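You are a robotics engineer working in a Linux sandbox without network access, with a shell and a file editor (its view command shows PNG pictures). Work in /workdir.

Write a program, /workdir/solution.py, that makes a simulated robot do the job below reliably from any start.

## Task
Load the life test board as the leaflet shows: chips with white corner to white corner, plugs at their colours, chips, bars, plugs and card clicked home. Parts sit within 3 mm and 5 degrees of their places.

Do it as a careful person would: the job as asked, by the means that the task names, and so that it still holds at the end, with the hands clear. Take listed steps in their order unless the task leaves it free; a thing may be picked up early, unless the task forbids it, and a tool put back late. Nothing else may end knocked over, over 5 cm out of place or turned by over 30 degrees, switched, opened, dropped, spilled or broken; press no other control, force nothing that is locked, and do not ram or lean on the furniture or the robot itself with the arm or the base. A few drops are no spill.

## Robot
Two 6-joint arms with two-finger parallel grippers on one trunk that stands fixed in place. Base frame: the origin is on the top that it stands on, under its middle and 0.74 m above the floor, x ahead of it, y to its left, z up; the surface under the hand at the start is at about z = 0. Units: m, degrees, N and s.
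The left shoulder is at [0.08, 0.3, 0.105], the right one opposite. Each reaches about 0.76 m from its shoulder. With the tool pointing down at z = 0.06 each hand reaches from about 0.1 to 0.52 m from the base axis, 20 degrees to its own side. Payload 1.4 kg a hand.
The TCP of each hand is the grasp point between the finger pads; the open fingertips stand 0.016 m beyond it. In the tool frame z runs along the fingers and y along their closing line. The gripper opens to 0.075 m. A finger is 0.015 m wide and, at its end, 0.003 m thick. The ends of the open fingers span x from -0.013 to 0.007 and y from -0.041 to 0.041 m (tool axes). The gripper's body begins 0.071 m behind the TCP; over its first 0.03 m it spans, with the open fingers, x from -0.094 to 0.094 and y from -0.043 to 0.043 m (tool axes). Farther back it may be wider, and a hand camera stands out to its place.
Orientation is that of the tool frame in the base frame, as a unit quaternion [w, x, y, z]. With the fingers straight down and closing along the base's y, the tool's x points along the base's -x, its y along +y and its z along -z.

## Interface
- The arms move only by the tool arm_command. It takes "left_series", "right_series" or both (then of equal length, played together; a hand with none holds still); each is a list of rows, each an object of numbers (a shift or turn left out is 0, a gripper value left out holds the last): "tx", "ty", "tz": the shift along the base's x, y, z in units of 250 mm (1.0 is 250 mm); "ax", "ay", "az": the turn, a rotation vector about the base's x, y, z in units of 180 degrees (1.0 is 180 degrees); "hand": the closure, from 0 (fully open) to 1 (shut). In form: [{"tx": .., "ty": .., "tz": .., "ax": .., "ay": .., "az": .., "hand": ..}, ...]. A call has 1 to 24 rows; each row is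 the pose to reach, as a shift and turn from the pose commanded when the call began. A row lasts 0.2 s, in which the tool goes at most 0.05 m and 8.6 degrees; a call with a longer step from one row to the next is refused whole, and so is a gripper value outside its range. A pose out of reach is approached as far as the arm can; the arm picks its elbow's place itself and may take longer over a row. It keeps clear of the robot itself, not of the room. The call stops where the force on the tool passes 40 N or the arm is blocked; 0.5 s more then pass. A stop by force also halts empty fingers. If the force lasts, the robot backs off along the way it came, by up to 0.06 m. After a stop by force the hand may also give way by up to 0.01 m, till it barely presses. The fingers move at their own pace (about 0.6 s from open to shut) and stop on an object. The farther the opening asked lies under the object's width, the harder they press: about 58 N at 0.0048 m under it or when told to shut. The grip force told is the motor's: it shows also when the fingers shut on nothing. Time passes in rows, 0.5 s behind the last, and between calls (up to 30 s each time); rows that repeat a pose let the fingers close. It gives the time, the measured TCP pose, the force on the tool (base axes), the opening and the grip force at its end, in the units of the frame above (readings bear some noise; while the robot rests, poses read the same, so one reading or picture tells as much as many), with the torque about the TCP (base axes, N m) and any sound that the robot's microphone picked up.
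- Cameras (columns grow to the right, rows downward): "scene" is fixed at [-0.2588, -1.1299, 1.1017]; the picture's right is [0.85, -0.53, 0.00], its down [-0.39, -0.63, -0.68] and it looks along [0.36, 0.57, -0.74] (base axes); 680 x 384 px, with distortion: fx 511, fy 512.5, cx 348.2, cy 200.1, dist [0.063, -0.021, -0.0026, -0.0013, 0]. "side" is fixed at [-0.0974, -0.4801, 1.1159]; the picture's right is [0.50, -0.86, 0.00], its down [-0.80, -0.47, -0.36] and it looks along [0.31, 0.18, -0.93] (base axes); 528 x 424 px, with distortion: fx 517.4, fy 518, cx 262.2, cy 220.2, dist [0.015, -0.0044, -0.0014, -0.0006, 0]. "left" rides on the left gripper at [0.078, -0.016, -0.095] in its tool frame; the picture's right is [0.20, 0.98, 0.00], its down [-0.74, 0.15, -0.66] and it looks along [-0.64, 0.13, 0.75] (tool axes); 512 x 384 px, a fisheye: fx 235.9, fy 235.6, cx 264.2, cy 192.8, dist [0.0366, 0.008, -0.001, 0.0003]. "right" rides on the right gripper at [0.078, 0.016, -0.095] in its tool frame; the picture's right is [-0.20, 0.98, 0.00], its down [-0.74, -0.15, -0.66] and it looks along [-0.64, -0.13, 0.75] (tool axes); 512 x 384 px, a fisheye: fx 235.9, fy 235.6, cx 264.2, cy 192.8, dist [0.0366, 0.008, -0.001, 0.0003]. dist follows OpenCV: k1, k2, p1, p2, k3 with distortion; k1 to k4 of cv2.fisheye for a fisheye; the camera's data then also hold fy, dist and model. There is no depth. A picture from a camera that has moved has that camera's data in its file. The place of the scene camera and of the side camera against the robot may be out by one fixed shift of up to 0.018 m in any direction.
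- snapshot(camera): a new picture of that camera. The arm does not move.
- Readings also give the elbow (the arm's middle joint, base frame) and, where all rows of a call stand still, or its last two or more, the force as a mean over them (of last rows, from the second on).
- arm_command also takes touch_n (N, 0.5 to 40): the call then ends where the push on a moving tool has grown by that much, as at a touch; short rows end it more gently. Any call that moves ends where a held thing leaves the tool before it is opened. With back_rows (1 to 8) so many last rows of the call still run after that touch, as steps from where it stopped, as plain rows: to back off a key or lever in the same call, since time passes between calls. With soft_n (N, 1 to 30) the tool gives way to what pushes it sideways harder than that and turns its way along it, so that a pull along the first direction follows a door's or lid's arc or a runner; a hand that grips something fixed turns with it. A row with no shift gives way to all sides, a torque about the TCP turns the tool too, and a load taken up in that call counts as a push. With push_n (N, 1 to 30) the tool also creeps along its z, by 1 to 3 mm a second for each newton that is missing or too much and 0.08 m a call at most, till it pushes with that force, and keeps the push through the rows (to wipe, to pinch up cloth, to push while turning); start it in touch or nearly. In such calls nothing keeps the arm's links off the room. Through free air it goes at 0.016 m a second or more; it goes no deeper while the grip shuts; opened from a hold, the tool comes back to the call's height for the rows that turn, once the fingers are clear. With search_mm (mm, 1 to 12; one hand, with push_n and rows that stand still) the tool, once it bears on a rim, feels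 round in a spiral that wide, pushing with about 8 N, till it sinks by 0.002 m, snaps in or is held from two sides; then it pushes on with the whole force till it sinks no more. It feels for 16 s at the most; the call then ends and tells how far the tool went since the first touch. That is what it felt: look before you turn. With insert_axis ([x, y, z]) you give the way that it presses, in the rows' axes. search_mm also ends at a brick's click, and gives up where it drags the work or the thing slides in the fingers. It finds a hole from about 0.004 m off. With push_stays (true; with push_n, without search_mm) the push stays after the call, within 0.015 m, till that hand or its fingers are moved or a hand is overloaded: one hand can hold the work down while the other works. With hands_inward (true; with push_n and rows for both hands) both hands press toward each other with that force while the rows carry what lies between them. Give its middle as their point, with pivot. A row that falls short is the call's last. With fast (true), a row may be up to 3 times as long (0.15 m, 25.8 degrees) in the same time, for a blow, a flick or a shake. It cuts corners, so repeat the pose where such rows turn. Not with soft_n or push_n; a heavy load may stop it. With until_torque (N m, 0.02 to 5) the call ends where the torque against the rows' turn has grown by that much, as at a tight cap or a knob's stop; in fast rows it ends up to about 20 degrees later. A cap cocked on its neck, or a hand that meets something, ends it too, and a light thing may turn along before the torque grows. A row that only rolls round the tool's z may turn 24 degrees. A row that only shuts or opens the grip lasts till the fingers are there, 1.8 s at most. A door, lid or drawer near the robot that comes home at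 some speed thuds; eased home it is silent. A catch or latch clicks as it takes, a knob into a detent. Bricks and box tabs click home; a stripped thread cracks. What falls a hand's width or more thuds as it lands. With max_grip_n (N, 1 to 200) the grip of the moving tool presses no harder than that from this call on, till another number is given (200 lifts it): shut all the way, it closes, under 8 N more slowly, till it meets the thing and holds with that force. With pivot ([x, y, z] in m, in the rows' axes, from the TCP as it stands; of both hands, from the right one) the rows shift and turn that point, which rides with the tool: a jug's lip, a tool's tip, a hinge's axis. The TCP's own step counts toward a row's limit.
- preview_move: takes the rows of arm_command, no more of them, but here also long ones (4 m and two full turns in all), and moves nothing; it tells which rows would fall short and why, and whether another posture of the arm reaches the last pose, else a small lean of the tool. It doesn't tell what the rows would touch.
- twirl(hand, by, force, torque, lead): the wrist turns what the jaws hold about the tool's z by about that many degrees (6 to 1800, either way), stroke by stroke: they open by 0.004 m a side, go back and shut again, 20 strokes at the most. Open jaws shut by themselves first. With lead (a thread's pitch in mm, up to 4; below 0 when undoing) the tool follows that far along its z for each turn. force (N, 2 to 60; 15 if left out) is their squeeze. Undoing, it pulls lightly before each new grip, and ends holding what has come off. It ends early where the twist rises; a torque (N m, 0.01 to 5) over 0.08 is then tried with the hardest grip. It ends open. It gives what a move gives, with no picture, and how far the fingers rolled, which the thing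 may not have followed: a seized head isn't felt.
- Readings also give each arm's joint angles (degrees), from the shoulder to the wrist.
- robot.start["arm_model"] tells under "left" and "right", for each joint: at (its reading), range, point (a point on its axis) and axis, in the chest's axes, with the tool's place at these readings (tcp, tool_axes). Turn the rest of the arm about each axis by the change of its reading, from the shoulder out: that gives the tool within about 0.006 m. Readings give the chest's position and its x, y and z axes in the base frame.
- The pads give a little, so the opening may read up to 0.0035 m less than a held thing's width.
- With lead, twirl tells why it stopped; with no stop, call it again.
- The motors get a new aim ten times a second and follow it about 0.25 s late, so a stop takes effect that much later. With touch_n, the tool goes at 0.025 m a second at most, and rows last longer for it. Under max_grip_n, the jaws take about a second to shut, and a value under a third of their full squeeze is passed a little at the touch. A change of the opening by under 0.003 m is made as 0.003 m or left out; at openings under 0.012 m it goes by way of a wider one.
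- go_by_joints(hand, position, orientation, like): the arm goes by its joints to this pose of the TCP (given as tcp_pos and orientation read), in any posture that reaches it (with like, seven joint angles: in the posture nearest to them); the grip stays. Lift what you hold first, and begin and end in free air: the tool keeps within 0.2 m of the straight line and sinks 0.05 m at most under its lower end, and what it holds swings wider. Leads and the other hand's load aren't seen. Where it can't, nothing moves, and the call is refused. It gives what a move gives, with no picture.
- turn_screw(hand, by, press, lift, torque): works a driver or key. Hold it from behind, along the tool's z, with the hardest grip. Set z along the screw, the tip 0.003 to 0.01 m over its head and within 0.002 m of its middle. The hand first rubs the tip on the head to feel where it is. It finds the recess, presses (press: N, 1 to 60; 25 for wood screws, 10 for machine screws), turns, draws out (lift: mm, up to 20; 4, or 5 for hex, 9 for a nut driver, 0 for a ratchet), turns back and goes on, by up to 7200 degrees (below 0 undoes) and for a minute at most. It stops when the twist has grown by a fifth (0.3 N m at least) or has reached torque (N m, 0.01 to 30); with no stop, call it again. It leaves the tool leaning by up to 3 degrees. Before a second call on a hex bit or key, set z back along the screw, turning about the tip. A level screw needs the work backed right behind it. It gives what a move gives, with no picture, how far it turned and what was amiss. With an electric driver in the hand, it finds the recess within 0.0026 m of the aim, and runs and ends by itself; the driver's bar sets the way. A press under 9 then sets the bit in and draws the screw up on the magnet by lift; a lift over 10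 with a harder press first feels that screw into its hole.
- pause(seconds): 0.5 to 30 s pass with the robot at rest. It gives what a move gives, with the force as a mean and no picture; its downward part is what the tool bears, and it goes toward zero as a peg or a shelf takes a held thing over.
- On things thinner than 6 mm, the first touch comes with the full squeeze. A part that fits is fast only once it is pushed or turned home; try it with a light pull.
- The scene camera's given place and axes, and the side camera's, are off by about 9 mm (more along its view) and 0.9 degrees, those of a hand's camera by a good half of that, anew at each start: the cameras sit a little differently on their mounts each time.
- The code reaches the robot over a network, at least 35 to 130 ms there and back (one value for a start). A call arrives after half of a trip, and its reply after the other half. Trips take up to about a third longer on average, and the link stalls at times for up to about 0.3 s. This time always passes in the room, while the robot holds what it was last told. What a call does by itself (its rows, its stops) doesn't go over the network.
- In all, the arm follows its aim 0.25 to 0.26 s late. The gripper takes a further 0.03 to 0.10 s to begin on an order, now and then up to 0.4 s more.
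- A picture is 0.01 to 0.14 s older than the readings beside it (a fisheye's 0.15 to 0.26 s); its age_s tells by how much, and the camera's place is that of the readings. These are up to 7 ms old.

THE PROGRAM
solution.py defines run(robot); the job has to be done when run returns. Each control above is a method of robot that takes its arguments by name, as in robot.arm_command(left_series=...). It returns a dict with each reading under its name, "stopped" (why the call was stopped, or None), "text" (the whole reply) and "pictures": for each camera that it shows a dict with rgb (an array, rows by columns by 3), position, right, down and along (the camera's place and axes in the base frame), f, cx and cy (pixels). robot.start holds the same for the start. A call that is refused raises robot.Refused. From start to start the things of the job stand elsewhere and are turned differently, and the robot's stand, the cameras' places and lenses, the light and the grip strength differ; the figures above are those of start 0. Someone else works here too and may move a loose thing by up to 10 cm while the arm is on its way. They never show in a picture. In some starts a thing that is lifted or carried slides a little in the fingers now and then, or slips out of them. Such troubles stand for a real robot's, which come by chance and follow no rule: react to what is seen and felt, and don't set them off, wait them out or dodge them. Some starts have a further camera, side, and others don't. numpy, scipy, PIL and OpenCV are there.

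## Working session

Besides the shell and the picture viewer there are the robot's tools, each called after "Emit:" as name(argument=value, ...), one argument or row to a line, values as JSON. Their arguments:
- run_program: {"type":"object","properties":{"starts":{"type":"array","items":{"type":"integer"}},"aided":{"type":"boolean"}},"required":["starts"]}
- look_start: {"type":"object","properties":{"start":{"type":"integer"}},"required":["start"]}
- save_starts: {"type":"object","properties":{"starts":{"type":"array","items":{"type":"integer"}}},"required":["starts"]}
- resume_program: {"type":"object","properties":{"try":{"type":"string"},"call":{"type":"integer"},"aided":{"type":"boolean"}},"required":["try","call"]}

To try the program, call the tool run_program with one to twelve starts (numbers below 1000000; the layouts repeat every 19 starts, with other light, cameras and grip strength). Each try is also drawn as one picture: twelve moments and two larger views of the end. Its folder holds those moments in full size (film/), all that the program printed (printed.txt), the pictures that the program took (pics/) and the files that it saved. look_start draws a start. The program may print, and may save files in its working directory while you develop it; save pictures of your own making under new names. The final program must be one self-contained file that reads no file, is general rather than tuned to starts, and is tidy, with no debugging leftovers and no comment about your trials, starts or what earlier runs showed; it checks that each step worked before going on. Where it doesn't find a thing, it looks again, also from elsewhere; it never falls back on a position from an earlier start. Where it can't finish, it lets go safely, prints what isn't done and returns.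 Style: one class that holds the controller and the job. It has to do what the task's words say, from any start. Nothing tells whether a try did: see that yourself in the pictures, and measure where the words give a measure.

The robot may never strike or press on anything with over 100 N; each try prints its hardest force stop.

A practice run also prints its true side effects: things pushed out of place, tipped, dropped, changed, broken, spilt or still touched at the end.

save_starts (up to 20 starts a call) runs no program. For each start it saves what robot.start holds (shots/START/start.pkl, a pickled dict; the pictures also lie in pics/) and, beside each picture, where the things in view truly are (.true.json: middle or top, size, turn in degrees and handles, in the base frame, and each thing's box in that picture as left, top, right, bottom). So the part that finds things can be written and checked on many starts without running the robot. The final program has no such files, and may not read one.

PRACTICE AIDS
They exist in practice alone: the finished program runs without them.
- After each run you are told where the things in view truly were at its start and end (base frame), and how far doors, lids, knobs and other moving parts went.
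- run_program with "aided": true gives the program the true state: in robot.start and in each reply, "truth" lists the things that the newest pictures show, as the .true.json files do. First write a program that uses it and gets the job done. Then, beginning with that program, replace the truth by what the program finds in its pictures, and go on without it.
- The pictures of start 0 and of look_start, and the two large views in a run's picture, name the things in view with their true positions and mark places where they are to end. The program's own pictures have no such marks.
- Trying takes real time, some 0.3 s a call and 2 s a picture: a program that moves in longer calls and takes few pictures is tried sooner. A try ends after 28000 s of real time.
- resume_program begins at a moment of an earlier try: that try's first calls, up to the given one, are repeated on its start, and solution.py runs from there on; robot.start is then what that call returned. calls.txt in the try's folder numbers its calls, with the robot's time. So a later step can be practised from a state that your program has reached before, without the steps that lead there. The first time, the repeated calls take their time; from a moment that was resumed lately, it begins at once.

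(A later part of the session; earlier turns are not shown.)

```bash
cd /workdir && cat src/f_arm.py src/g_map.py src/m_control.py
```

```text
# ---------------------------------------------------------------- the arms

SHOULDERS = {"left": np.array([0.06, 0.3, 0.105]), "right": np.array([0.06, -0.3, 0.105])}
JOINT_RANGE = np.array([[-146, -88, 2, -88, 2, -118], [146, 118, 175, 88, 178, 118]])
JOINT_FRICTION = np.array([0.2, 0.45, 0.38, 0.4, 0.38, 0.32])   # how far a moving joint trails its aim
# How an arm differs from its readings: six joint offsets, four sags, the foot's shift (mm) and the foot's tilt.
USUAL_TERMS = np.array([0, 0, 0, 0, 0, 0, 0.5, 0, 0.5, 0, 0, 0, -2, 0, -0.8])
TERM_SPREADS = np.array([1, 0.6, 0.6, 2.5, 1.5, 3.5, 0.4, 0.2, 0.4, 0.4, 15, 15, 5, 0.4, 0.4])
UPPER_ARM, FOREARM, FOREARM_RISE, WRIST_DROP = 0.264, 0.245, 0.06, 0.074
JOINT_STIFFNESS = np.array([80, 80, 80, 10, 10, 10]) * DEG      # N m for a degree
JOINT_LEVERS = np.array([1, 1, 1, 0.6, 0.5, 0.4])               # how much a joint moves the hand
TRAVEL_HEIGHT = 0.155
DOWN = turn("y", 180)
FLANGE = DOWN @ shift(0.044, 0, 0.1663)


def links(side, angles):
    """The frames of the elbow, the wrist and the tool."""
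    q = np.moveaxis(np.asarray(angles), -1, 0)
    shoulder = shift(*SHOULDERS[side]) @ turn("z", q[0]) @ shift(0.02) @ turn("y", q[1])
    elbow = shoulder @ shift(0, 0, UPPER_ARM) @ turn("y", q[2] - 90)
    wrist = elbow @ shift(FOREARM, 0, FOREARM_RISE) @ turn("y", q[3] - 90)
    return elbow, wrist, wrist @ shift(0, 0, -WRIST_DROP) @ turn("x", 90 - q[4]) @ turn("z", -q[5]) @ FLANGE


def tool_at(side, angles):
    return links(side, angles)[2]


def angles_for(side, tool):
    """The joint angles that give a pose of the tool, and how far the elbow stays from being stretched."""
    flange = shift(*-SHOULDERS[side]) @ tool @ inverse(FLANGE)
    swing = np.arctan2(flange[..., 1, 3], flange[..., 0, 3]) / DEG
    m = turn("z", -swing) @ flange
    pitch = np.arctan2(m[..., 0, 2], m[..., 2, 2])
    out, up = m[..., 0, 3] + WRIST_DROP * np.sin(pitch) - 0.02, m[..., 2, 3] + WRIST_DROP * np.cos(pitch)
    lower = np.hypot(FOREARM, FOREARM_RISE)
    bend = np.arccos(np.clip((out ** 2 + up ** 2 - UPPER_ARM ** 2 - lower ** 2) / (2 * UPPER_ARM * lower), -1, 1))
    lift = (np.arctan2(out, up) - np.arctan2(lower * np.sin(bend), UPPER_ARM + lower * np.cos(bend))) / DEG
    elbow = (bend + np.arctan2(FOREARM_RISE, FOREARM)) / DEG
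    angles = np.stack([swing, lift, elbow, pitch / DEG + 180 - lift - elbow,
                       90 + np.arcsin(np.clip(m[..., 1, 2], -1, 1)) / DEG,
                       -np.arctan2(m[..., 1, 0], m[..., 1, 1]) / DEG], -1)
    return angles, (bend / DEG - 14) / 2


def jacobian(side, angles, point=np.eye(4)):
    """Shift and turn in the base's axes of a point that rides with the tool, for a degree of each joint."""
    here = tool_at(side, angles) @ point
    moved = tool_at(side, angles + 0.01 * np.eye(6)) @ point
    turns = Rotation.from_matrix(moved[:, :3, :3] @ here[:3, :3].T).as_rotvec()
    return np.c_[moved[:, :3, 3] - here[:3, 3], turns].T / 0.01


def joint_errors(terms, angles):
    """True minus read joint angles: an offset for each joint, and the sag of four joints under the arm's weight."""
    q = np.moveaxis(angles, -1, 0) * DEG
    pitch, forearm = q[1] + q[2] + q[3] - np.pi, np.sin(q[1] + q[2])
    loads = np.stack([np.sin(q[1]) + 0.6 * forearm - 1, forearm - 1, -np.sin(pitch), -np.cos(q[4])], -1)
    errors = np.zeros(np.shape(angles)) + terms[:6]
    errors[..., 1:5] += terms[6:10] * loads
    return errors


def footing(arm):
    """How an arm's foot is shifted and tilted against the readings' frame."""
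    shoulder, terms = SHOULDERS[arm.side], arm.terms
    return shift(*shoulder + terms[10:13] * MM) @ turn("x", terms[13]) @ turn("y", terms[14]) @ shift(*-shoulder)


def true_tool(arm, motors):
    return footing(arm) @ tool_at(arm.side, motors + joint_errors(arm.terms, motors))


def motors_for(arm, tool):
    """The motors' angles that truly give a pose of the tool, and how far they stay from their limits."""
    angles, stretch = angles_for(arm.side, inverse(footing(arm)) @ tool)
    motors = angles - joint_errors(arm.terms, angles - joint_errors(arm.terms, angles))
    return motors, np.minimum(np.minimum(motors - JOINT_RANGE[0], JOINT_RANGE[1] - motors).min(-1), stretch)


def hand_pose(position, yaw, pitch=0.0):
    """A tool pose: fingers down and camera behind them at no yaw; with pitch the fingers point ahead."""
    return pose(position=position) @ turn("z", yaw) @ turn("y", -np.asarray(pitch)) @ DOWN


def lookout(arm, swing, radius, roll=0):
    """A posture at a bearing and a distance from an arm's foot that looks over the table from above everything on it."""
    point = (shift(*SHOULDERS[arm.side][:2], TRAVEL_HEIGHT) @ turn("z", swing) @ shift(radius))[..., :3, 3]
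    return np.clip(motors_for(arm, hand_pose(point, swing - roll))[0], JOINT_RANGE[0] + 4, JOINT_RANGE[1] - 4)


# ---------------------------------------------------------------- what stands in the way

CELL, MAP_CORNER, MAP_SIZE = 2 * MM, np.array([-0.4, -1.0]), (620, 1000)
FREE, UNSEEN, HOLDER, STRAY = 1, 0, -1, -2      # what is known of a cell of the table
HOLDER_TOP = 12 * MM
BARRED = -1                                     # the room at a posture that the robot has refused
MAST = [disc(0, 0, 104, 0, 60, "dark", 16), disc(0, 0, 72, 0, 100, "dark"),
        *(box(-105 - 10 * step, 0, 260 - 20 * step, 46, 0, 150 + 48 * step, "dark") for step in range(12))]
LEAFLET_STEPS = [box(0, 10 * step, 436, 208 - 20 * step, 0, 28 * (step + 1), "paper") for step in range(10)]
HAND_BULK = np.float32(skin([box(-42, 0, 110, 88, -110, -66, "dark"), box(-87, 0, 20, 88, -66, -56, "dark"),
                             disc(-44, 0, 80, -270, -110, "dark"), box(40, 0, 64, 50, -110, -80, "dark"),
                             box(83, 0, 24, 56, -125, -101, "dark")], 24))
FOREARM_BULK = np.float32([[x, 0, 10] for x in range(40, 250, 40)]) * MM
HAND_CAMERA = np.array([78, 0, -95]) * MM
WRIST_BULK = np.float32([[-60, 0, -30], [0, 0, -30], [45, 0, -106], [75, 0, -106], [105, 0, -106]]) * MM


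@lru_cache(maxsize=None)
def finger_skin(opening, spacing=5):
    """Points on both fingers, with their hollow backs filled in."""
    backs = [loft(*([(x, sign * (opening / 2 + y), z) for x in span for y in sides]
                    for z, span, sides in ((16, (-5.2, 0), (0, 3)), (-60, (-90, -50), (3.4, 26.8)))), "dark") for sign in (1, -1)]
    return np.float32(skin(finger_solids(1, opening) + finger_solids(-1, opening) + backs, spacing))


def cells(points):
    index = ((points[..., :2] - np.float32(MAP_CORNER)) / CELL).astype(np.int32)
    return np.clip(index[..., 0], 0, MAP_SIZE[0] - 1), np.clip(index[..., 1], 0, MAP_SIZE[1] - 1)


@lru_cache(maxsize=None)
def cell_points():
    x, y = np.meshgrid(*(MAP_CORNER[k] + CELL * (np.arange(MAP_SIZE[k]) + 0.5) for k in (0, 1)), indexing="ij")
    return np.float32(np.stack([x, y, 0 * x], -1))


def paint_cells(grid, points, value):
    """Fills the cells under the hull of points."""
    cv2.fillConvexPoly(grid, cv2.convexHull(np.c_[cells(points)[::-1]]), float(value))
    return grid


def height_maps(ground, lumps):
    """The height of things over each cell, widened by 2, 6, 14, 30 and 50 mm. Each lump is the corners of a solid."""
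    heights = np.float32(ground < UNSEEN) * np.float32(HOLDER_TOP)
    for corners in sorted(lumps, key=lambda corners: corners[:, 2].max()):
        paint_cells(heights, corners, corners[:, 2].max())
    widened = []
    for step in range(25):
        heights = cv2.dilate(heights, cv2.getStructuringElement(cv2.MORPH_CROSS if step % 2 else cv2.MORPH_RECT, (3, 3)))
        widened.append(heights)
    return Record(tight=widened[0], near=widened[2], wide=widened[6], far=widened[14], remote=widened[24])


def clearance(tools, points, heights):
    """For each pose of a stack, how high the lowest of the points stays over the things under it."""
    least = np.zeros(len(tools))
    for first in range(0, len(tools), 2000):
        moved = apply(np.float32(tools[first:first + 2000]), points)
        least[first:first + 2000] = (moved[..., 2] - heights[cells(moved)]).min(-1)
    return least


def arm_lumps(arm, motors):
    """An idle arm as columns."""
    elbow, wrist, tool = links(arm.side, motors)
    shoulder, joints = SHOULDERS[arm.side], [elbow[:3, 3], wrist[:3, 3], apply(wrist, WRIST_BULK[-1]) + (0, 0, 0.03)]
    joints = [*np.linspace(shoulder, joints[0], 5), *joints[1:]]
    posts = [disc(0, 0, min(60 + 10 * step, 90), 0, 45, "dark").corners + joint for step, joint in enumerate(joints)]
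    return [*map(np.vstack, zip(posts, posts[1:])), apply(tool, np.r_[HAND_BULK, finger_skin(75)])]


def pillars(arm):
    """The mast and the other arm's foot, each with the distance at which the robot may hold a hand off it."""
    return (np.zeros(2), 0.041), (SHOULDERS[arm.side][:2] * (1, -1), 0.076)


def self_room(arm, motors):
    """About how far the hand stays from where the robot doesn't let it go: its own upper arm and the `pillars`."""
    room, bent, hand = np.ones(len(motors)), motors[:, 2] > 95, np.r_[HAND_BULK, finger_skin(40, 12)]
    elbow, _, tool = links(arm.side, motors)
    upper_arm = elbow[bent] @ turn("y", 90 - motors[bent, 2]) @ shift(0.059, 0, -UPPER_ARM - 0.088)
    x, y, z = apply(np.float32(inverse(upper_arm) @ tool[bent]), hand).T
    room[bent] = np.sqrt(x.clip(0) ** 2 + y ** 2 + z.clip(None, 0) ** 2).min(0) - 0.012
    for centre, radius in pillars(arm):
        near = np.linalg.norm(apply(tool, HAND_BULK.mean(0))[:, :2] - centre, axis=1) < 0.25
        gaps = np.linalg.norm(apply(np.float32(tool[near]), hand)[..., :2] - np.float32(centre), axis=-1).min(1)
        room[near] = np.minimum(room[near], (gaps - radius) / 3)
    for barred in arm.barred:
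        room[np.linalg.norm((motors - barred) * JOINT_LEVERS, axis=1) < 4] = BARRED
    return room


def body_room(arm, motors, tools, hand_map, wrist_map):
    """How far the hand's body, the wrist and the forearm stay over all things."""
    elbows, wrists, _ = footing(arm) @ np.array(links(arm.side, motors))
    return np.min([clearance(tools, HAND_BULK, hand_map), clearance(wrists, WRIST_BULK, wrist_map),
                   clearance(elbows, FOREARM_BULK, wrist_map)], axis=0)


def work_costs(arm, tools, openings, maps, strict=1.0, own_room=8 * MM, roomy=False, lift=0.035):
    """What it costs to come down from a `lift` to poses of the tool and work there; infinite where the arm can't."""
    openings, costs = np.broadcast_to(openings, tools.shape[:-2]), np.full(tools.shape[:-2], np.inf)
    able = (tools[..., 2, 2] < -0.45 - 0.1 * strict) & (np.linalg.norm(tools[..., :3, 3] - SHOULDERS[arm.side], axis=-1) < 0.74)
    motors, spare = motors_for(arm, tools[able])
    spare = np.minimum(spare, motors_for(arm, shift(z=lift) @ tools[able])[1] + 1)
    kept = spare > 0.5 + 1.5 * strict
    able[able] = kept
    tools, openings, motors, spare = tools[able], openings[able], motors[kept], spare[kept]
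    room, own = body_room(arm, motors, tools, maps.wide, maps.far), self_room(arm, motors)
    clear, tight = own > own_room, room < MM
    clear[tight] &= body_room(arm, motors[tight], tools[tight], maps.near, maps.wide) > MM * strict
    for opening in np.unique(openings):
        chosen = (openings == opening) & clear
        fingers, heights = (finger_skin(round(opening), 20), maps.wide) if roomy else (finger_skin(round(opening)), maps.tight)
        clear[chosen] = clearance(tools[chosen], fingers, heights) > MM * strict
    tilt = np.arccos(-tools[:, 2, 2].clip(-1, 1)) / DEG
    price = (tilt / 30) ** 2 + (tilt / 50) ** 8 + 4 / spare + (motors[:, 5] / 150) ** 2
    price += 8 * MM / np.maximum(room, MM) + 16 * MM / np.maximum(own, 2 * MM) - np.minimum(own, 0) / MM / 2
    price[clear] += (3 if roomy else 0.7) * (body_room(arm, motors[clear], tools[clear], maps.far, maps.remote) < 0)
    costs[able] = np.where(clear, price, np.inf)
    return costs


def way_cost(arm, start, end, reach, maps):
    """The price of passing near things on a straight move of the joints. `reach` are the fingers' and load's points.

    An arm that starts too close to something may move away from it.
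    """
    motors = np.linspace(start, end, int(np.abs(end - start).max() / 1.5) + 2)
    tools, own = true_tool(arm, motors), self_room(arm, motors)
    close = np.minimum(body_room(arm, motors, tools, maps.tight, maps.wide), own + 10 * MM) < -2 * MM
    if clearance(tools, reach, maps.tight).min() < -2 * MM or close[close.argmin():].any():
        return np.inf
    room = np.min([clearance(tools, reach, maps.wide), body_room(arm, motors, tools, maps.wide, maps.far), own], axis=0)
    far = np.minimum(clearance(tools, reach, maps.far), body_room(arm, motors, tools, maps.far, maps.remote))
    return (100 * close + 0.5 * np.clip(20 - room / MM, 0, 40) + 0.05 * np.clip(15 - far / MM, 0, 40)).sum()


def route(arm, start, goal, reach, maps):
    """The postures to pass on the cheapest way to a goal, or None. Straight up from either end is always allowed."""
    ends, lifts = true_tool(arm, np.array([start, goal])), shift(z=np.array([0.02, 0.04, 0.07, 0.1]))[:, None]
    level = hand_pose(ends[:, :3, 3], np.arctan2(-ends[:, 0, 1], ends[:, 1, 1]) / DEG)
    halfway = np.array([between(end, flat, 0.5) for end, flat in zip(ends, level)])
    ring = lookout(arm, *combinations(np.arange(-140, 141, 20), (0.12, 0.2, 0.3), (start[5], goal[5], 0)))
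    tools = np.concatenate([ends, *lifts @ ends, *lifts @ halfway, *lifts @ level, true_tool(arm, ring)])
    nodes, spare = motors_for(arm, tools)
    nodes[:2], usable = (start, goal), clearance(tools, np.r_[reach, HAND_BULK], maps.wide) > 0
    usable[:10] = True
    usable[2:] &= spare[2:] > 1
    costs = np.linalg.norm((nodes[:, None] - nodes) * JOINT_LEVERS, axis=-1) + 5
    costs[~usable] = costs[:, ~usable] = np.inf
    checked = np.zeros(costs.shape, bool)
    while True:
        before, path = dijkstra(costs.T, indices=1, return_predecessors=True)[1], [0]
        while path[-1] > 1 or len(path) == 1:
            path.append(before[path[-1]])
        if path[-1] < 0:
            return None
        unchecked = [(i, j) for i, j in zip(path, path[1:]) if not checked[i, j]]
        if not unchecked:
            return nodes[path[1:]]
        for i, j in unchecked:
            price = way_cost(arm, nodes[i], nodes[j], reach, maps)
            costs[i, j] += min(price, 100) if abs(i - j) == 2 and i + j < 18 else price
            checked[i, j] = True


PICK_GAP, RELEASE_GAP = 18, 8       # millimetres by which the fingers stand wider than the part


def pick_poses(part):
    """The poses, openings and prices to take a part with: square on, or askew so that the fingers turn it.

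    A camera that comes low over the table tells the part's distance poorly.
    """
    skews, gaps = np.array([0, 0, 15, -15, 30, -30, 45, -45])[:, None], np.array([PICK_GAP] + [10] * 7)[:, None]
    tools = part.place @ part.kind.grips
    tips = pose(position=apply(tools, np.array([MM, 0, 0.016])))
    openings = (part.kind.widths + 15 * np.abs(np.sin(skews * DEG))) / np.cos(skews * DEG) + gaps
    prices = part.kind.prices + (PICK_GAP - gaps) / 8 + np.abs(skews) / 4 + np.where(openings > 75, np.inf, 0)
    prices += 3 * np.clip(1 - apply(tools, HAND_CAMERA)[:, 2] / 0.07, 0, 1)
    return tips @ turn("z", skews) @ inverse(tips) @ tools, openings.clip(0, 75).round(), prices


# ---------------------------------------------------------------- the controller and the job

REGRIP_PRICE = 4
STUDY_TURNS = ((25, 50), (0, 30), (-25, -50), (0, -30))     # of the last two joints


class Trouble(Exception):
    """A step did not work as it should."""


class BoardLoader:
    def __init__(self, robot):
        self.robot, self.reading = robot, robot.start
        self.arms = [Record(side=side, terms=USUAL_TERMS.copy(), mount=None, aim=None, bias=np.zeros(6), held=None,
                            parking=None, friction=JOINT_FRICTION, barred=[])
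                     for side in SHOULDERS]
        for arm in self.arms:
            arm.first = self.motors(arm)
        self.board = self.leaflet = self.last_arm = self.work = None
        self.sightings, self.parts, self.labels = [], [], np.zeros((3, 3))
        self.setbacks = 0
        self.chance = np.random.default_rng(0)
        self.ground = np.zeros(MAP_SIZE, np.int8)

    # ------------------------------------------------------------ readings and commands

    def read_tool(self, arm):
        w, x, y, z = self.reading[arm.side + "_orientation"]
        return pose(Rotation.from_quat([x, y, z, w]).as_matrix(), self.reading[arm.side + "_tcp_pos"])

    def motors(self, arm):
        """The joint readings, sharpened by the finer reading of the tool's position."""
        tool = self.read_tool(arm)
        angles = np.delete(self.reading[arm.side + "_joint angles"], 2)
        if arm.side == "left":
            angles = angles * (-1, 1, 1, 1, -1, -1) + (0, 0, 0, 0, 180, 0)
        angles = (2 * angles + angles_for(arm.side, tool)[0]) / 3
        slope = jacobian(arm.side, angles)[:3]
        gap = tool[:3, 3] - tool_at(arm.side, angles)[:3, 3]
        return angles + slope.T @ np.linalg.solve(slope @ slope.T + np.eye(3) * (3 * MM) ** 2, gap)

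    def tool(self, arm):
        return true_tool(arm, self.motors(arm))

    def opening(self, arm):
        return self.reading[arm.side + "_width"] / MM

    @staticmethod
    def series(arm, aims, opening):
        """The rows that take the motors' aim through the given joint angles."""
        start, tools = tool_at(arm.side, arm.aim), tool_at(arm.side, np.array(aims))
        moves = np.c_[(tools[:, :3, 3] - start[:3, 3]) / 0.25,
                      Rotation.from_matrix(tools[:, :3, :3] @ start[:3, :3].T).as_rotvec() / np.pi]
        grip = {} if opening is None else {"hand": float(np.clip(1 - opening / 75, 0, 1))}
        return {arm.side + "_series": [dict(zip(("tx", "ty", "tz", "ax", "ay", "az"), move), **grip) for move in moves.tolist()]}

    def send(self, arm, aims, opening=None, stride=0.035):
        """Runs the motors' aim through the given joint angles, at most `stride` in a row."""
        steps = []
        for before, after in zip([arm.aim, *aims], aims):
            fine = tool_at(arm.side, np.linspace(before, after, 9))
            lengths, turns = apart(fine[:-1], fine[1:])
            count = int(8 * max(lengths.max() / stride, turns.max() / 7.5)) + 1
            steps += list(np.linspace(before, after, count + 1)[1:])
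        for first in range(0, len(steps), 24):
            batch = steps[first:first + 24]
            self.reading, arm.aim = self.robot.arm_command(**self.series(arm, batch, opening)), batch[-1]
            sounds = re.findall("snap|click|pop", self.reading.get("heard", ""))
            if sounds and self.work:
                self.work.fast = sounds[-1] != "pop"
            short = re.search(r"out of reach\D*(\d+)(.*)", self.reading["text"])
            if short and "robot's body" in short[2]:
                arm.barred.append(batch[int(short[1]) - 1])
            if short or self.reading["stopped"]:
                self.reset_aim(arm)
                raise Trouble("a pose is out of reach" if short else "the move was stopped")

    def allowed(self, arm, tool, opening):
        """Asks the robot whether it lets the hand come to a pose near its body, and a little to each side of that."""
        self.park(self.arms[arm is self.arms[0]])
        gaps = tool[:2, 3] - [SHOULDERS[arm.side][:2], *(centre for centre, _ in pillars(arm))]
        outward = 70 * unit(gaps[np.linalg.norm(gaps, axis=1).argmin()])
        moves = np.array([(*outward, 40), (0, 0, 25), (4, 0, 0), (0, 4, 0), (-4, 0, 0), (0, -4, 0)])
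        near = motors_for(arm, pose(position=moves * MM) @ tool)[0]
        ends = [arm.aim, lookout(arm, arm.aim[0], 0.2), lookout(arm, near[0, 0], 0.2), *near[:2]]
        aims = [*(np.linspace(a, b, count + 1)[1:] for a, b, count in zip(ends, ends[1:], (3, 9, 4, 4))), near[2:]]
        text = self.robot.preview_move(**self.series(arm, np.concatenate(aims), opening))["text"]
        return not re.search(r"short[^(]*\b2[0-4]\b", text)

    def reset_aim(self, arm):
        """Makes the commanded pose known, where the arm stands."""
        arm.aim = self.motors(arm)
        tool = tool_at(arm.side, arm.aim + arm.bias)
        x, y, z, w = Rotation.from_matrix(tool[:3, :3]).as_quat().tolist()
        with suppress(self.robot.Refused):
            self.reading = self.robot.go_by_joints(hand=arm.side, position=tool[:3, 3].tolist(), orientation=[w, x, y, z])
            arm.aim = arm.aim + arm.bias

    def set_fingers(self, arm, opening):
        self.send(arm, [arm.aim], opening)

    # ------------------------------------------------------------ moving

    def glide(self, arm, goal, step=0.008, free=True):
        """Goes straight to a pose of the tool, allowing for the joints' friction and sag. In `free` air it learns both."""
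        here, before = self.tool(arm), self.motors(arm)
        distance, angle = apart(here, goal)
        count = int(max(distance / step, angle / 3)) + 1
        motors = motors_for(arm, between(here, goal, np.arange(1, count + 1) / count))[0]
        ways = np.clip((motors - before) / 0.12, -1, 1)
        self.send(arm, motors + arm.bias + arm.friction * ways)
        if free:
            miss = np.clip(motors[-1] - self.motors(arm), -0.6, 0.6)
            arm.bias = arm.bias + 0.5 * miss
            arm.friction = np.clip(arm.friction + 0.12 * miss * ways[-1], 0.05, 0.9)

    def lower(self, arm, goal, *heights):
        """Comes down over a pose in stages, of which each one makes up for the miss of the last."""
        for height in heights:
            self.glide(arm, shift(z=height * MM) @ goal)

    def settle(self, arm, goal):
        """Goes down past a pose till the hand is held up, and takes the weight off again."""
        for depth in (3, 6, 9, 12):
            aim = shift(z=-depth * MM) @ goal
            self.glide(arm, aim, 0.003, free=False)
            if (self.tool(arm) - aim)[2, 3] > 3.5 * MM:
                break
        self.glide(arm, self.tool(arm), free=False)

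    @staticmethod
    def over(arm, tool, height):
        """A pose raised by a height, or by as much of it as the arm allows."""
        tools = shift(z=height * np.array([1, 0.8, 0.6, 0.4, 0.2])) @ tool
        motors, spare = motors_for(arm, tools)
        return tools[np.argmax((spare > 0.5) & (self_room(arm, motors) > BARRED))]

    def rise(self, arm, height=0.035):
        self.glide(arm, self.over(arm, self.tool(arm), height), free=False)

    def travel(self, arm, goal):
        """Goes round whatever stands in the way to a posture."""
        reach = finger_skin(round(self.opening(arm)))
        if arm.held:
            reach = np.r_[reach, apply(inverse(arm.held.grip), arm.held.kind.skin)]
        path = route(arm, self.motors(arm), goal, reach, self.maps(arm, arm.held, parked=False))
        if path is None:
            raise Trouble("no clear way")
        self.send(arm, path + arm.bias)

    def park(self, arm):
        if np.abs(self.motors(arm) - arm.parking).max() > 5:
            self.travel(arm, arm.parking)

    def go_to(self, arm, tool, height, opening=None):
        """Parks the other arm and travels to a height over a pose of the tool, with the fingers no wider than need be."""
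        self.park(self.arms[arm is self.arms[0]])
        if opening is not None and opening < self.opening(arm) - 3:
            self.set_fingers(arm, opening)
        self.travel(arm, motors_for(arm, self.over(arm, tool, height))[0])
        if opening is not None and opening > self.opening(arm) + 1:
            self.set_fingers(arm, opening)

    def push(self, arm, tool, point, force):
        """Bears down with a force through a point, without letting the soft joints tilt the tool."""
        motors = motors_for(arm, tool)[0]
        torques = -force * jacobian(arm.side, motors, shift(*apply(inverse(tool), point)))[2] / DEG
        self.send(arm, [motors + arm.bias + torques / JOINT_STIFFNESS], stride=0.004)
```

```bash
cd /workdir && cat src/n_see.py src/o_plan.py
```

```text
    # ------------------------------------------------------------ seeing

    def find_mount(self, arm, picture):
        """Finds where a hand's camera sits from the fingers in its picture."""
        given = inverse(self.read_tool(arm)) @ camera_place(picture)
        fingers = fit(make_view(picture, camera_place(picture)), hand_shape(round(self.opening(arm))), inverse(given),
                      spread(5, 0.5), reaches=(20, 15, 10, 8, 6, 4, 3, 3, 2, 2, 1.5))
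        arm.mount = inverse(fingers.place) if fingers.matched > 0.5 else given

    def view_of(self, picture, arm=None):
        """A picture made ready, with the fingers masked."""
        view = make_view(picture, self.tool(arm) @ arm.mount if arm else camera_place(picture))
        view.arm, view.motors = arm, arm and self.motors(arm)
        view.blockers = [(hand_shape(round(self.opening(arm))), inverse(arm.mount))] if arm else []
        view.open = view.usable * ~outline_mask(view, view.blockers, 2)
        return view

    @staticmethod
    def load_in(view):
        """The part in the fingers, as a scene in the camera's frame."""
        part = view.arm and view.arm.held
        return [(part.kind.shape, inverse(part.grip @ view.arm.mount))] if part else []

    def look(self, arm):
        self.reading = self.robot.pause(seconds=0.5)
        return self.view_of(self.robot.snapshot(camera=arm.side)["pictures"][arm.side], arm)

    def loaded(self, board):
        """The parts that sit on the board, as a scene."""
        return [(part.kind.shape, board @ part.seat) for part in self.parts if part.seat is not None]

    def sight_board(self, view, rough=False):
        """Fits the board in a hand's picture and keeps that for the calibration. Gives its pose as seen, or None."""
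        place = find_large([view], "board", places_round(self.board, 0.04, 8))[0] if rough else self.board
        place, reaches = inverse(view.place) @ place, (10, 8, 6, 4, 3, 2, 2, 1.5)
        found = fit(view, BOARD, place, spread(10, 2), self.loaded(place) + self.load_in(view), reaches)
        if found.count < 80 or found.matched < 0.55:
            return None
        doubt = 4 * np.linalg.inv(found.information + np.diag(spread(100, 30) ** -2)) + np.diag(spread(0.8, 0.2) ** 2)
        self.sightings.append(Record(arm=view.arm, motors=view.motors, place=view.arm.mount @ found.place,
                                     weight=np.linalg.cholesky(np.linalg.inv(doubt)).T))
        x, y = combinations(np.linspace(-10, 10, 5), (-2, 0, 2))
        pixels = project(view, apply(found.place @ shift(np.array(STATIONS) * MM), np.c_[x, y + LABEL_Y, 0 * x + PCB] * MM))
        if not self.loaded(place) + self.load_in(view):
            self.labels += [sample(open_share(view, [kind.paint]), pixels).mean(1) for kind in PLUGS]
        return view.place @ found.place

    def calibrate(self, views=()):
        """Fits the board's place and the arms' errors to the sightings of the board, and corrects views by them."""
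        start, groups = self.board, []
        for arm in self.arms:
            own = [s for s in self.sightings if s.arm is arm]
            own = own[:10] + own[10:][-30:]
            groups.append([np.array([getattr(s, key) for s in own]) for key in ("motors", "place", "weight")])

        def misfits(values):
            self.board, errors = start @ shift(*values[:2] * MM) @ turn("z", values[2]), [values[:3] / 30]
            for arm, terms, (motors, places, weights) in zip(self.arms, values[3:].reshape(2, -1), groups):
                arm.terms = terms
                at_first = (true_tool(arm, arm.first) - tool_at(arm.side, arm.first))[:3, 3]
                errors += [(terms - USUAL_TERMS) / TERM_SPREADS, at_first / (3 * MM)]
                if len(motors):
                    gaps = to_twist(inverse(true_tool(arm, motors) @ places) @ self.board)
                    errors.append((weights @ gaps[..., None]).ravel())
            return np.concatenate(errors)

        guess = np.concatenate([np.zeros(3)] + [arm.terms for arm in self.arms])
        misfits(least_squares(misfits, guess, loss="soft_l1", f_scale=2, max_nfev=25).x)
        for part in self.parts:
            if part.seat is not None:
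                part.place = self.board @ part.seat
        for view in views:
            if view.arm:
                view.place = true_tool(view.arm, view.motors) @ view.arm.mount

    def things_in(self, view, kind=None):
        """The board, the leaflet and the parts, but for the loose ones of a kind, as a scene in the camera's frame."""
        things = [(BOARD, self.board), (LEAFLET, self.leaflet)]
        things += [(part.kind.shape, part.place) for part in self.others(kind)]
        return [(body, inverse(view.place) @ place) for body, place in things if place is not None] + self.load_in(view)

    def loose(self, kind):
        return [part for part in self.parts if part.kind is kind and part.seat is None]

    def others(self, kind):
        return [part for part in self.parts if part.kind is not kind or part.seat is not None]

    def take_stock(self, views, kind):
        """Looks for the loose parts of a kind, the nearest patches of its paint first."""
        parts = [part for part in self.loose(kind) if not any(in_plain_sight(view, part) for view in views)]
        wanted, patches = len(self.free_seats(kind)), [(blob, view) for view in views for blob in blobs(view, kind)]
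        for blob, view in sorted(patches, key=lambda patch: patch[0].distance):
            sure = [(kind.shape, inverse(view.place) @ part.place) for part in parts if part.score > SURE]
            depth = cast(self.things_in(view, kind) + sure, rays_of(view, blob.pixel + NEIGHBOURS)).depth.min()
            found = len(sure) < wanted and depth > blob.distance + 0.015 and find_part(view, kind, blob, kind.rests)
            if found and found.score > DOUBTFUL:
                score = found.score - max(0, blob.distance - 0.3) / 3
                parts.append(Record(kind=kind, place=found.place, score=score, seat=None))
        kept = []
        for part in sorted(parts, key=lambda part: -part.score):
            if all(np.linalg.norm(middle_of(part) - middle_of(other)) > 0.025 for other in kept):
                kept.append(part)
        self.parts = self.others(kind) + kept[:wanted]

    def map_ground(self, view, strays=False):
        """Marks the cells that a hand's picture shows as bare table, as a dark holder or, for now, as a stray part."""
        low, high = np.sort(np.array(cells(view.place[:3, 3] + np.array([[-0.42], [0.42]]))).T, axis=0)
        window = np.s_[low[0]:high[0], low[1]:high[1]]
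        points = cell_points()[window] + np.float32([0, 0, 9 * MM]) * np.float32([0, 1])[:, None, None, None]
        steep = unit(points - np.float32(view.place[:3, 3]))[..., 2] < -0.55
        pixels = project(view, apply(np.float32(inverse(view.place)), points))
        unknown = ~outline_mask(view, self.things_in(view), 3)
        self.ground[self.ground == STRAY] = UNSEEN
        for mark, paints in ((STRAY, {kind.paint for kind in KINDS if strays}), (HOLDER, ["dark"])):
            taken = (steep & (sample(open_share(view, paints) * unknown, pixels) > 0.5)).all(0)
            self.ground[window][cv2.morphologyEx(np.uint8(taken), cv2.MORPH_OPEN, np.ones((5, 5))) > 0] = mark
        self.ground[window][(steep & (sample(open_share(view, ["table"]), pixels) > 0.6)).any(0)] = FREE

    def fixed_views(self):
        names = [name for name in self.robot.start["pictures"] if name not in SHOULDERS]
        return [self.view_of(self.robot.snapshot(camera=name)["pictures"][name]) for name in names]

    def find_leaflet(self, views, places):
        facing = unit(apply(inverse(places), self.board[:3, 3]))[:, 1] < -0.6
        place, score = find_large(views, "leaflet", places[facing])
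        self.leaflet = place if score > 0.1 else self.leaflet

    def first_look(self):
        """Finds the board and the leaflet roughly, and draws both hands back to where they can swing freely."""
        pictures = dict(self.robot.start["pictures"])
        for arm in self.arms:
            self.find_mount(arm, pictures[arm.side])
        views = [self.view_of(pictures.pop(arm.side), arm) for arm in self.arms] + [*map(self.view_of, pictures.values())]
        self.board = find_large(views, "board", table_places())[0]
        self.find_leaflet(views, table_places())
        for arm in self.arms:
            self.reset_aim(arm)
            arm.parking = lookout(arm, arm.aim[0], 0.19)
            self.send(arm, [arm.parking])

    def first_clear(self, arm, postures):
        """The first of some postures that keeps well clear of all things, or None."""
        maps, tools = self.maps(arm, parked=False), true_tool(arm, postures)
        room = np.minimum(body_room(arm, postures, tools, maps.far, maps.far), clearance(tools, finger_skin(75), maps.far))
        return next(iter(postures[room > 0]), None)

    def tour(self, arm, stops):
        """Pictures from a row of stops, of which each is a choice of postures."""
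        views = []
        self.set_fingers(arm, 75)
        for postures in stops:
            motors = self.first_clear(arm, postures)
            if motors is not None:
                with suppress(Trouble):
                    self.travel(arm, motors)
                    views.append(self.look(arm))
        return views

    def sweep(self, arm, radius):
        """Pictures of the board with the wrist turned this way and that, and then from all round an arm's foot."""
        x, y = self.board[:2, 3] - SHOULDERS[arm.side][:2]
        radii = np.clip(np.hypot(x, y) - 0.1, 0.19, 0.35) - np.array([0, 0.05, 0.1])
        stops = [lookout(arm, np.arctan2(y, x) / DEG, radii) + (0, 0, 0, 0, lean, roll) for lean, roll in STUDY_TURNS]
        swings = np.arange(-100, 130, 32) * np.sign(SHOULDERS[arm.side][1])
        views = self.tour(arm, stops + [lookout(arm, swing, radius - np.array([0, 0.03])) for swing in swings])
        parking = self.first_clear(arm, lookout(arm, self.motors(arm)[0], np.array([0.35, 0.31, 0.26])))
        arm.parking = self.motors(arm) if parking is None else parking
        return views

    def survey(self, radius=0.19):
        """Looks all round, calibrates the arms by the board, lists the loose parts and finds where to park."""
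        views = [view for arm in self.arms for view in self.sweep(arm, radius)]
        known = list(self.sightings)
        for rough in (True, False):
            self.sightings = list(known)
            for view in views:
                self.sight_board(view, rough)
            self.calibrate(views)
        if self.leaflet is not None:
            self.find_leaflet(views, places_round(self.leaflet, 0.04, 8))
        distant = self.fixed_views()
        for kind in KINDS:
            self.take_stock(views + distant, kind)
        for view in views:
            self.map_ground(view)
        self.work_area = np.array([*apply(self.board, BOARD.corners), *SHOULDERS.values(), *map(middle_of, self.parts)])

    # ------------------------------------------------------------ planning

    def lumps(self, moving=None):
        """The solids of everything on the table but the arms and a part that is about to be moved."""
        groups = [(MAST, np.eye(4)), (BOARD.solids, self.board), (LEAFLET_STEPS, self.leaflet)]
        groups += [(part.kind.shape.solids, part.place) for part in self.parts if part is not moving]
        return [apply(place, solid.corners) for solids, place in groups if place is not None for solid in solids]

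    def maps(self, arm, moving=None, parked=True):
        """What stands in an arm's way, with the other arm parked or where it is."""
        other = self.arms[arm is self.arms[0]]
        idle = arm_lumps(other, other.parking if parked else self.motors(other))
        return height_maps(self.ground, self.lumps(moving) + idle)

    def free_places(self, part):
        """Poses for a part on bare table, well inside the area that the job's things stand on."""
        heights = height_maps(self.ground, self.lumps(part)).tight
        bare = paint_cells(np.zeros(MAP_SIZE, np.uint8), self.work_area, 1) & (self.ground == FREE) & (heights == 0)
        room = cv2.distanceTransform(bare, cv2.DIST_L2, 5) * CELL
        x, y = combinations(np.arange(0.05, 0.55, 0.035), np.arange(-0.7, 0.7, 0.035))
        spots = np.c_[x, y][room[cells(np.c_[x, y])] > np.abs(part.kind.skin[:, :2]).max() + 0.022]
        rests = np.array([rest for rest in part.kind.rests if apply(rest, part.kind.skin)[:, 2].min() < MM]).reshape(-1, 4, 4)
        spots = spots[np.argsort(np.linalg.norm(spots - self.board[:2, 3], axis=1))[:70]]
        yaws = turn("z", np.arange(0, 360, 30))
        return (shift(*spots.T)[:, None, None] @ yaws[:, None] @ rests).reshape(-1, 4, 4)

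    def free_seats(self, kind):
        taken = [part.seat[:3, 3] for part in self.parts if part.kind is kind and part.seat is not None]
        seats = kind.seats
        if kind.name.endswith("plug"):
            seats = [seats[linear_sum_assignment(-self.labels)[1][[plug.name for plug in PLUGS].index(kind.name)]]]
        return [seat for seat in seats if all(np.linalg.norm(seat[:3, 3] - other) > 0.01 for other in taken)]

    def prices(self, part, maps, tools, openings, **terms):
        """For each arm, the costs of poses of the tool. If none is safely possible, the robot is asked about the best."""
        def costs(own_room):
            return np.array([work_costs(arm, tools, openings, its_maps, 0.3 if arm.held is part else 1, own_room, **terms)
                             for arm, its_maps in zip(self.arms, maps)])

        prices = costs(8 * MM)
        if np.isinf(prices).all() and "roomy" not in terms:
            daring = costs(-12 * MM)
            for index in zip(*np.unravel_index(np.argsort(daring, None)[:min(60, np.isfinite(daring).sum())], daring.shape)):
                if self.allowed(self.arms[index[0]], tools[index[1:]], np.broadcast_to(openings, daring.shape)[index]):
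                    prices[index] = daring[index]
        return prices + self.setbacks * self.chance.random(prices.shape)

    def plan(self, part):
        """The next move of a loose or held part: the arm, the grip, and a seat or a place to regrip it at."""
        kind, maps = part.kind, [self.maps(arm, part) for arm in self.arms]
        tools, widths, held = kind.grips, kind.widths, [arm.held is part for arm in self.arms]
        seats = (np.array(self.free_seats(kind))[:, None] @ kind.twins).reshape(-1, 4, 4)
        seats, leans = np.repeat(seats, len(kind.leans), 0), np.tile(kind.leans, len(seats))[:, None]
        goals = self.board @ shift(z=kind.entry) @ seats[:, None] @ leaning(leans)
        lift = max(0.035, kind.mouth + 0.018)
        seated = 2 * self.prices(part, maps, goals @ tools, widths + RELEASE_GAP, lift=lift) + np.abs(leans)
        if any(held):
            direct = 2 * self.prices(part, maps, goals @ part.grip, part.width + RELEASE_GAP, lift=lift) + np.abs(leans)
            seated = np.concatenate([seated, direct + (np.inf if part.failures > 1 else 0)], -1)
            tools, widths, starts = np.r_[tools, [part.grip]], np.r_[widths, part.width], None
            picks = np.full((2, 1, len(tools)), np.inf)
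            picks[held, 0, -1] = 0
        else:
            starts, openings, extras = pick_poses(part)
            variants = self.prices(part, maps, starts, openings) + extras
            picks = variants.min(1, keepdims=True)
        onward, spots = seated, self.free_places(part) if (picks + seated).min() > REGRIP_PRICE else []
        if len(spots):
            holds = np.concatenate([self.prices(part, maps, some[:, None] @ tools, widths + PICK_GAP, roomy=True)
                                    for some in np.split(spots, range(100, len(spots), 100))], 1)
            detours = REGRIP_PRICE + 2 * np.linalg.norm(spots[:, :3, 3] - (part.place + self.board)[:3, 3] / 2, axis=1)
            for _ in range(2):
                ways = (holds + onward.min(1, keepdims=True))[..., :len(kind.grips)] + kind.prices
                onward = np.concatenate([seated, holds + (ways.min((0, 2)) + detours)[:, None]], 1)
        total = picks + onward
        side, goal, grip = np.unravel_index(total.argmin(), total.shape)
        move = Record(price=total.min(), arm=self.arms[side], grip=tools[grip], width=widths[grip],
                      seat=None, place=spots[goal - len(seats)] if goal >= len(seats) else None)
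        if move.place is None:
            move.seat, move.lean, move.place = seats[goal], leaning(leans[goal, 0]), goals[goal, 0]
        if starts is not None:
            variant = variants[side, :, grip].argmin()
            move.start, move.opening = inverse(part.place) @ starts[variant, grip], openings[variant, grip]
        return move
```

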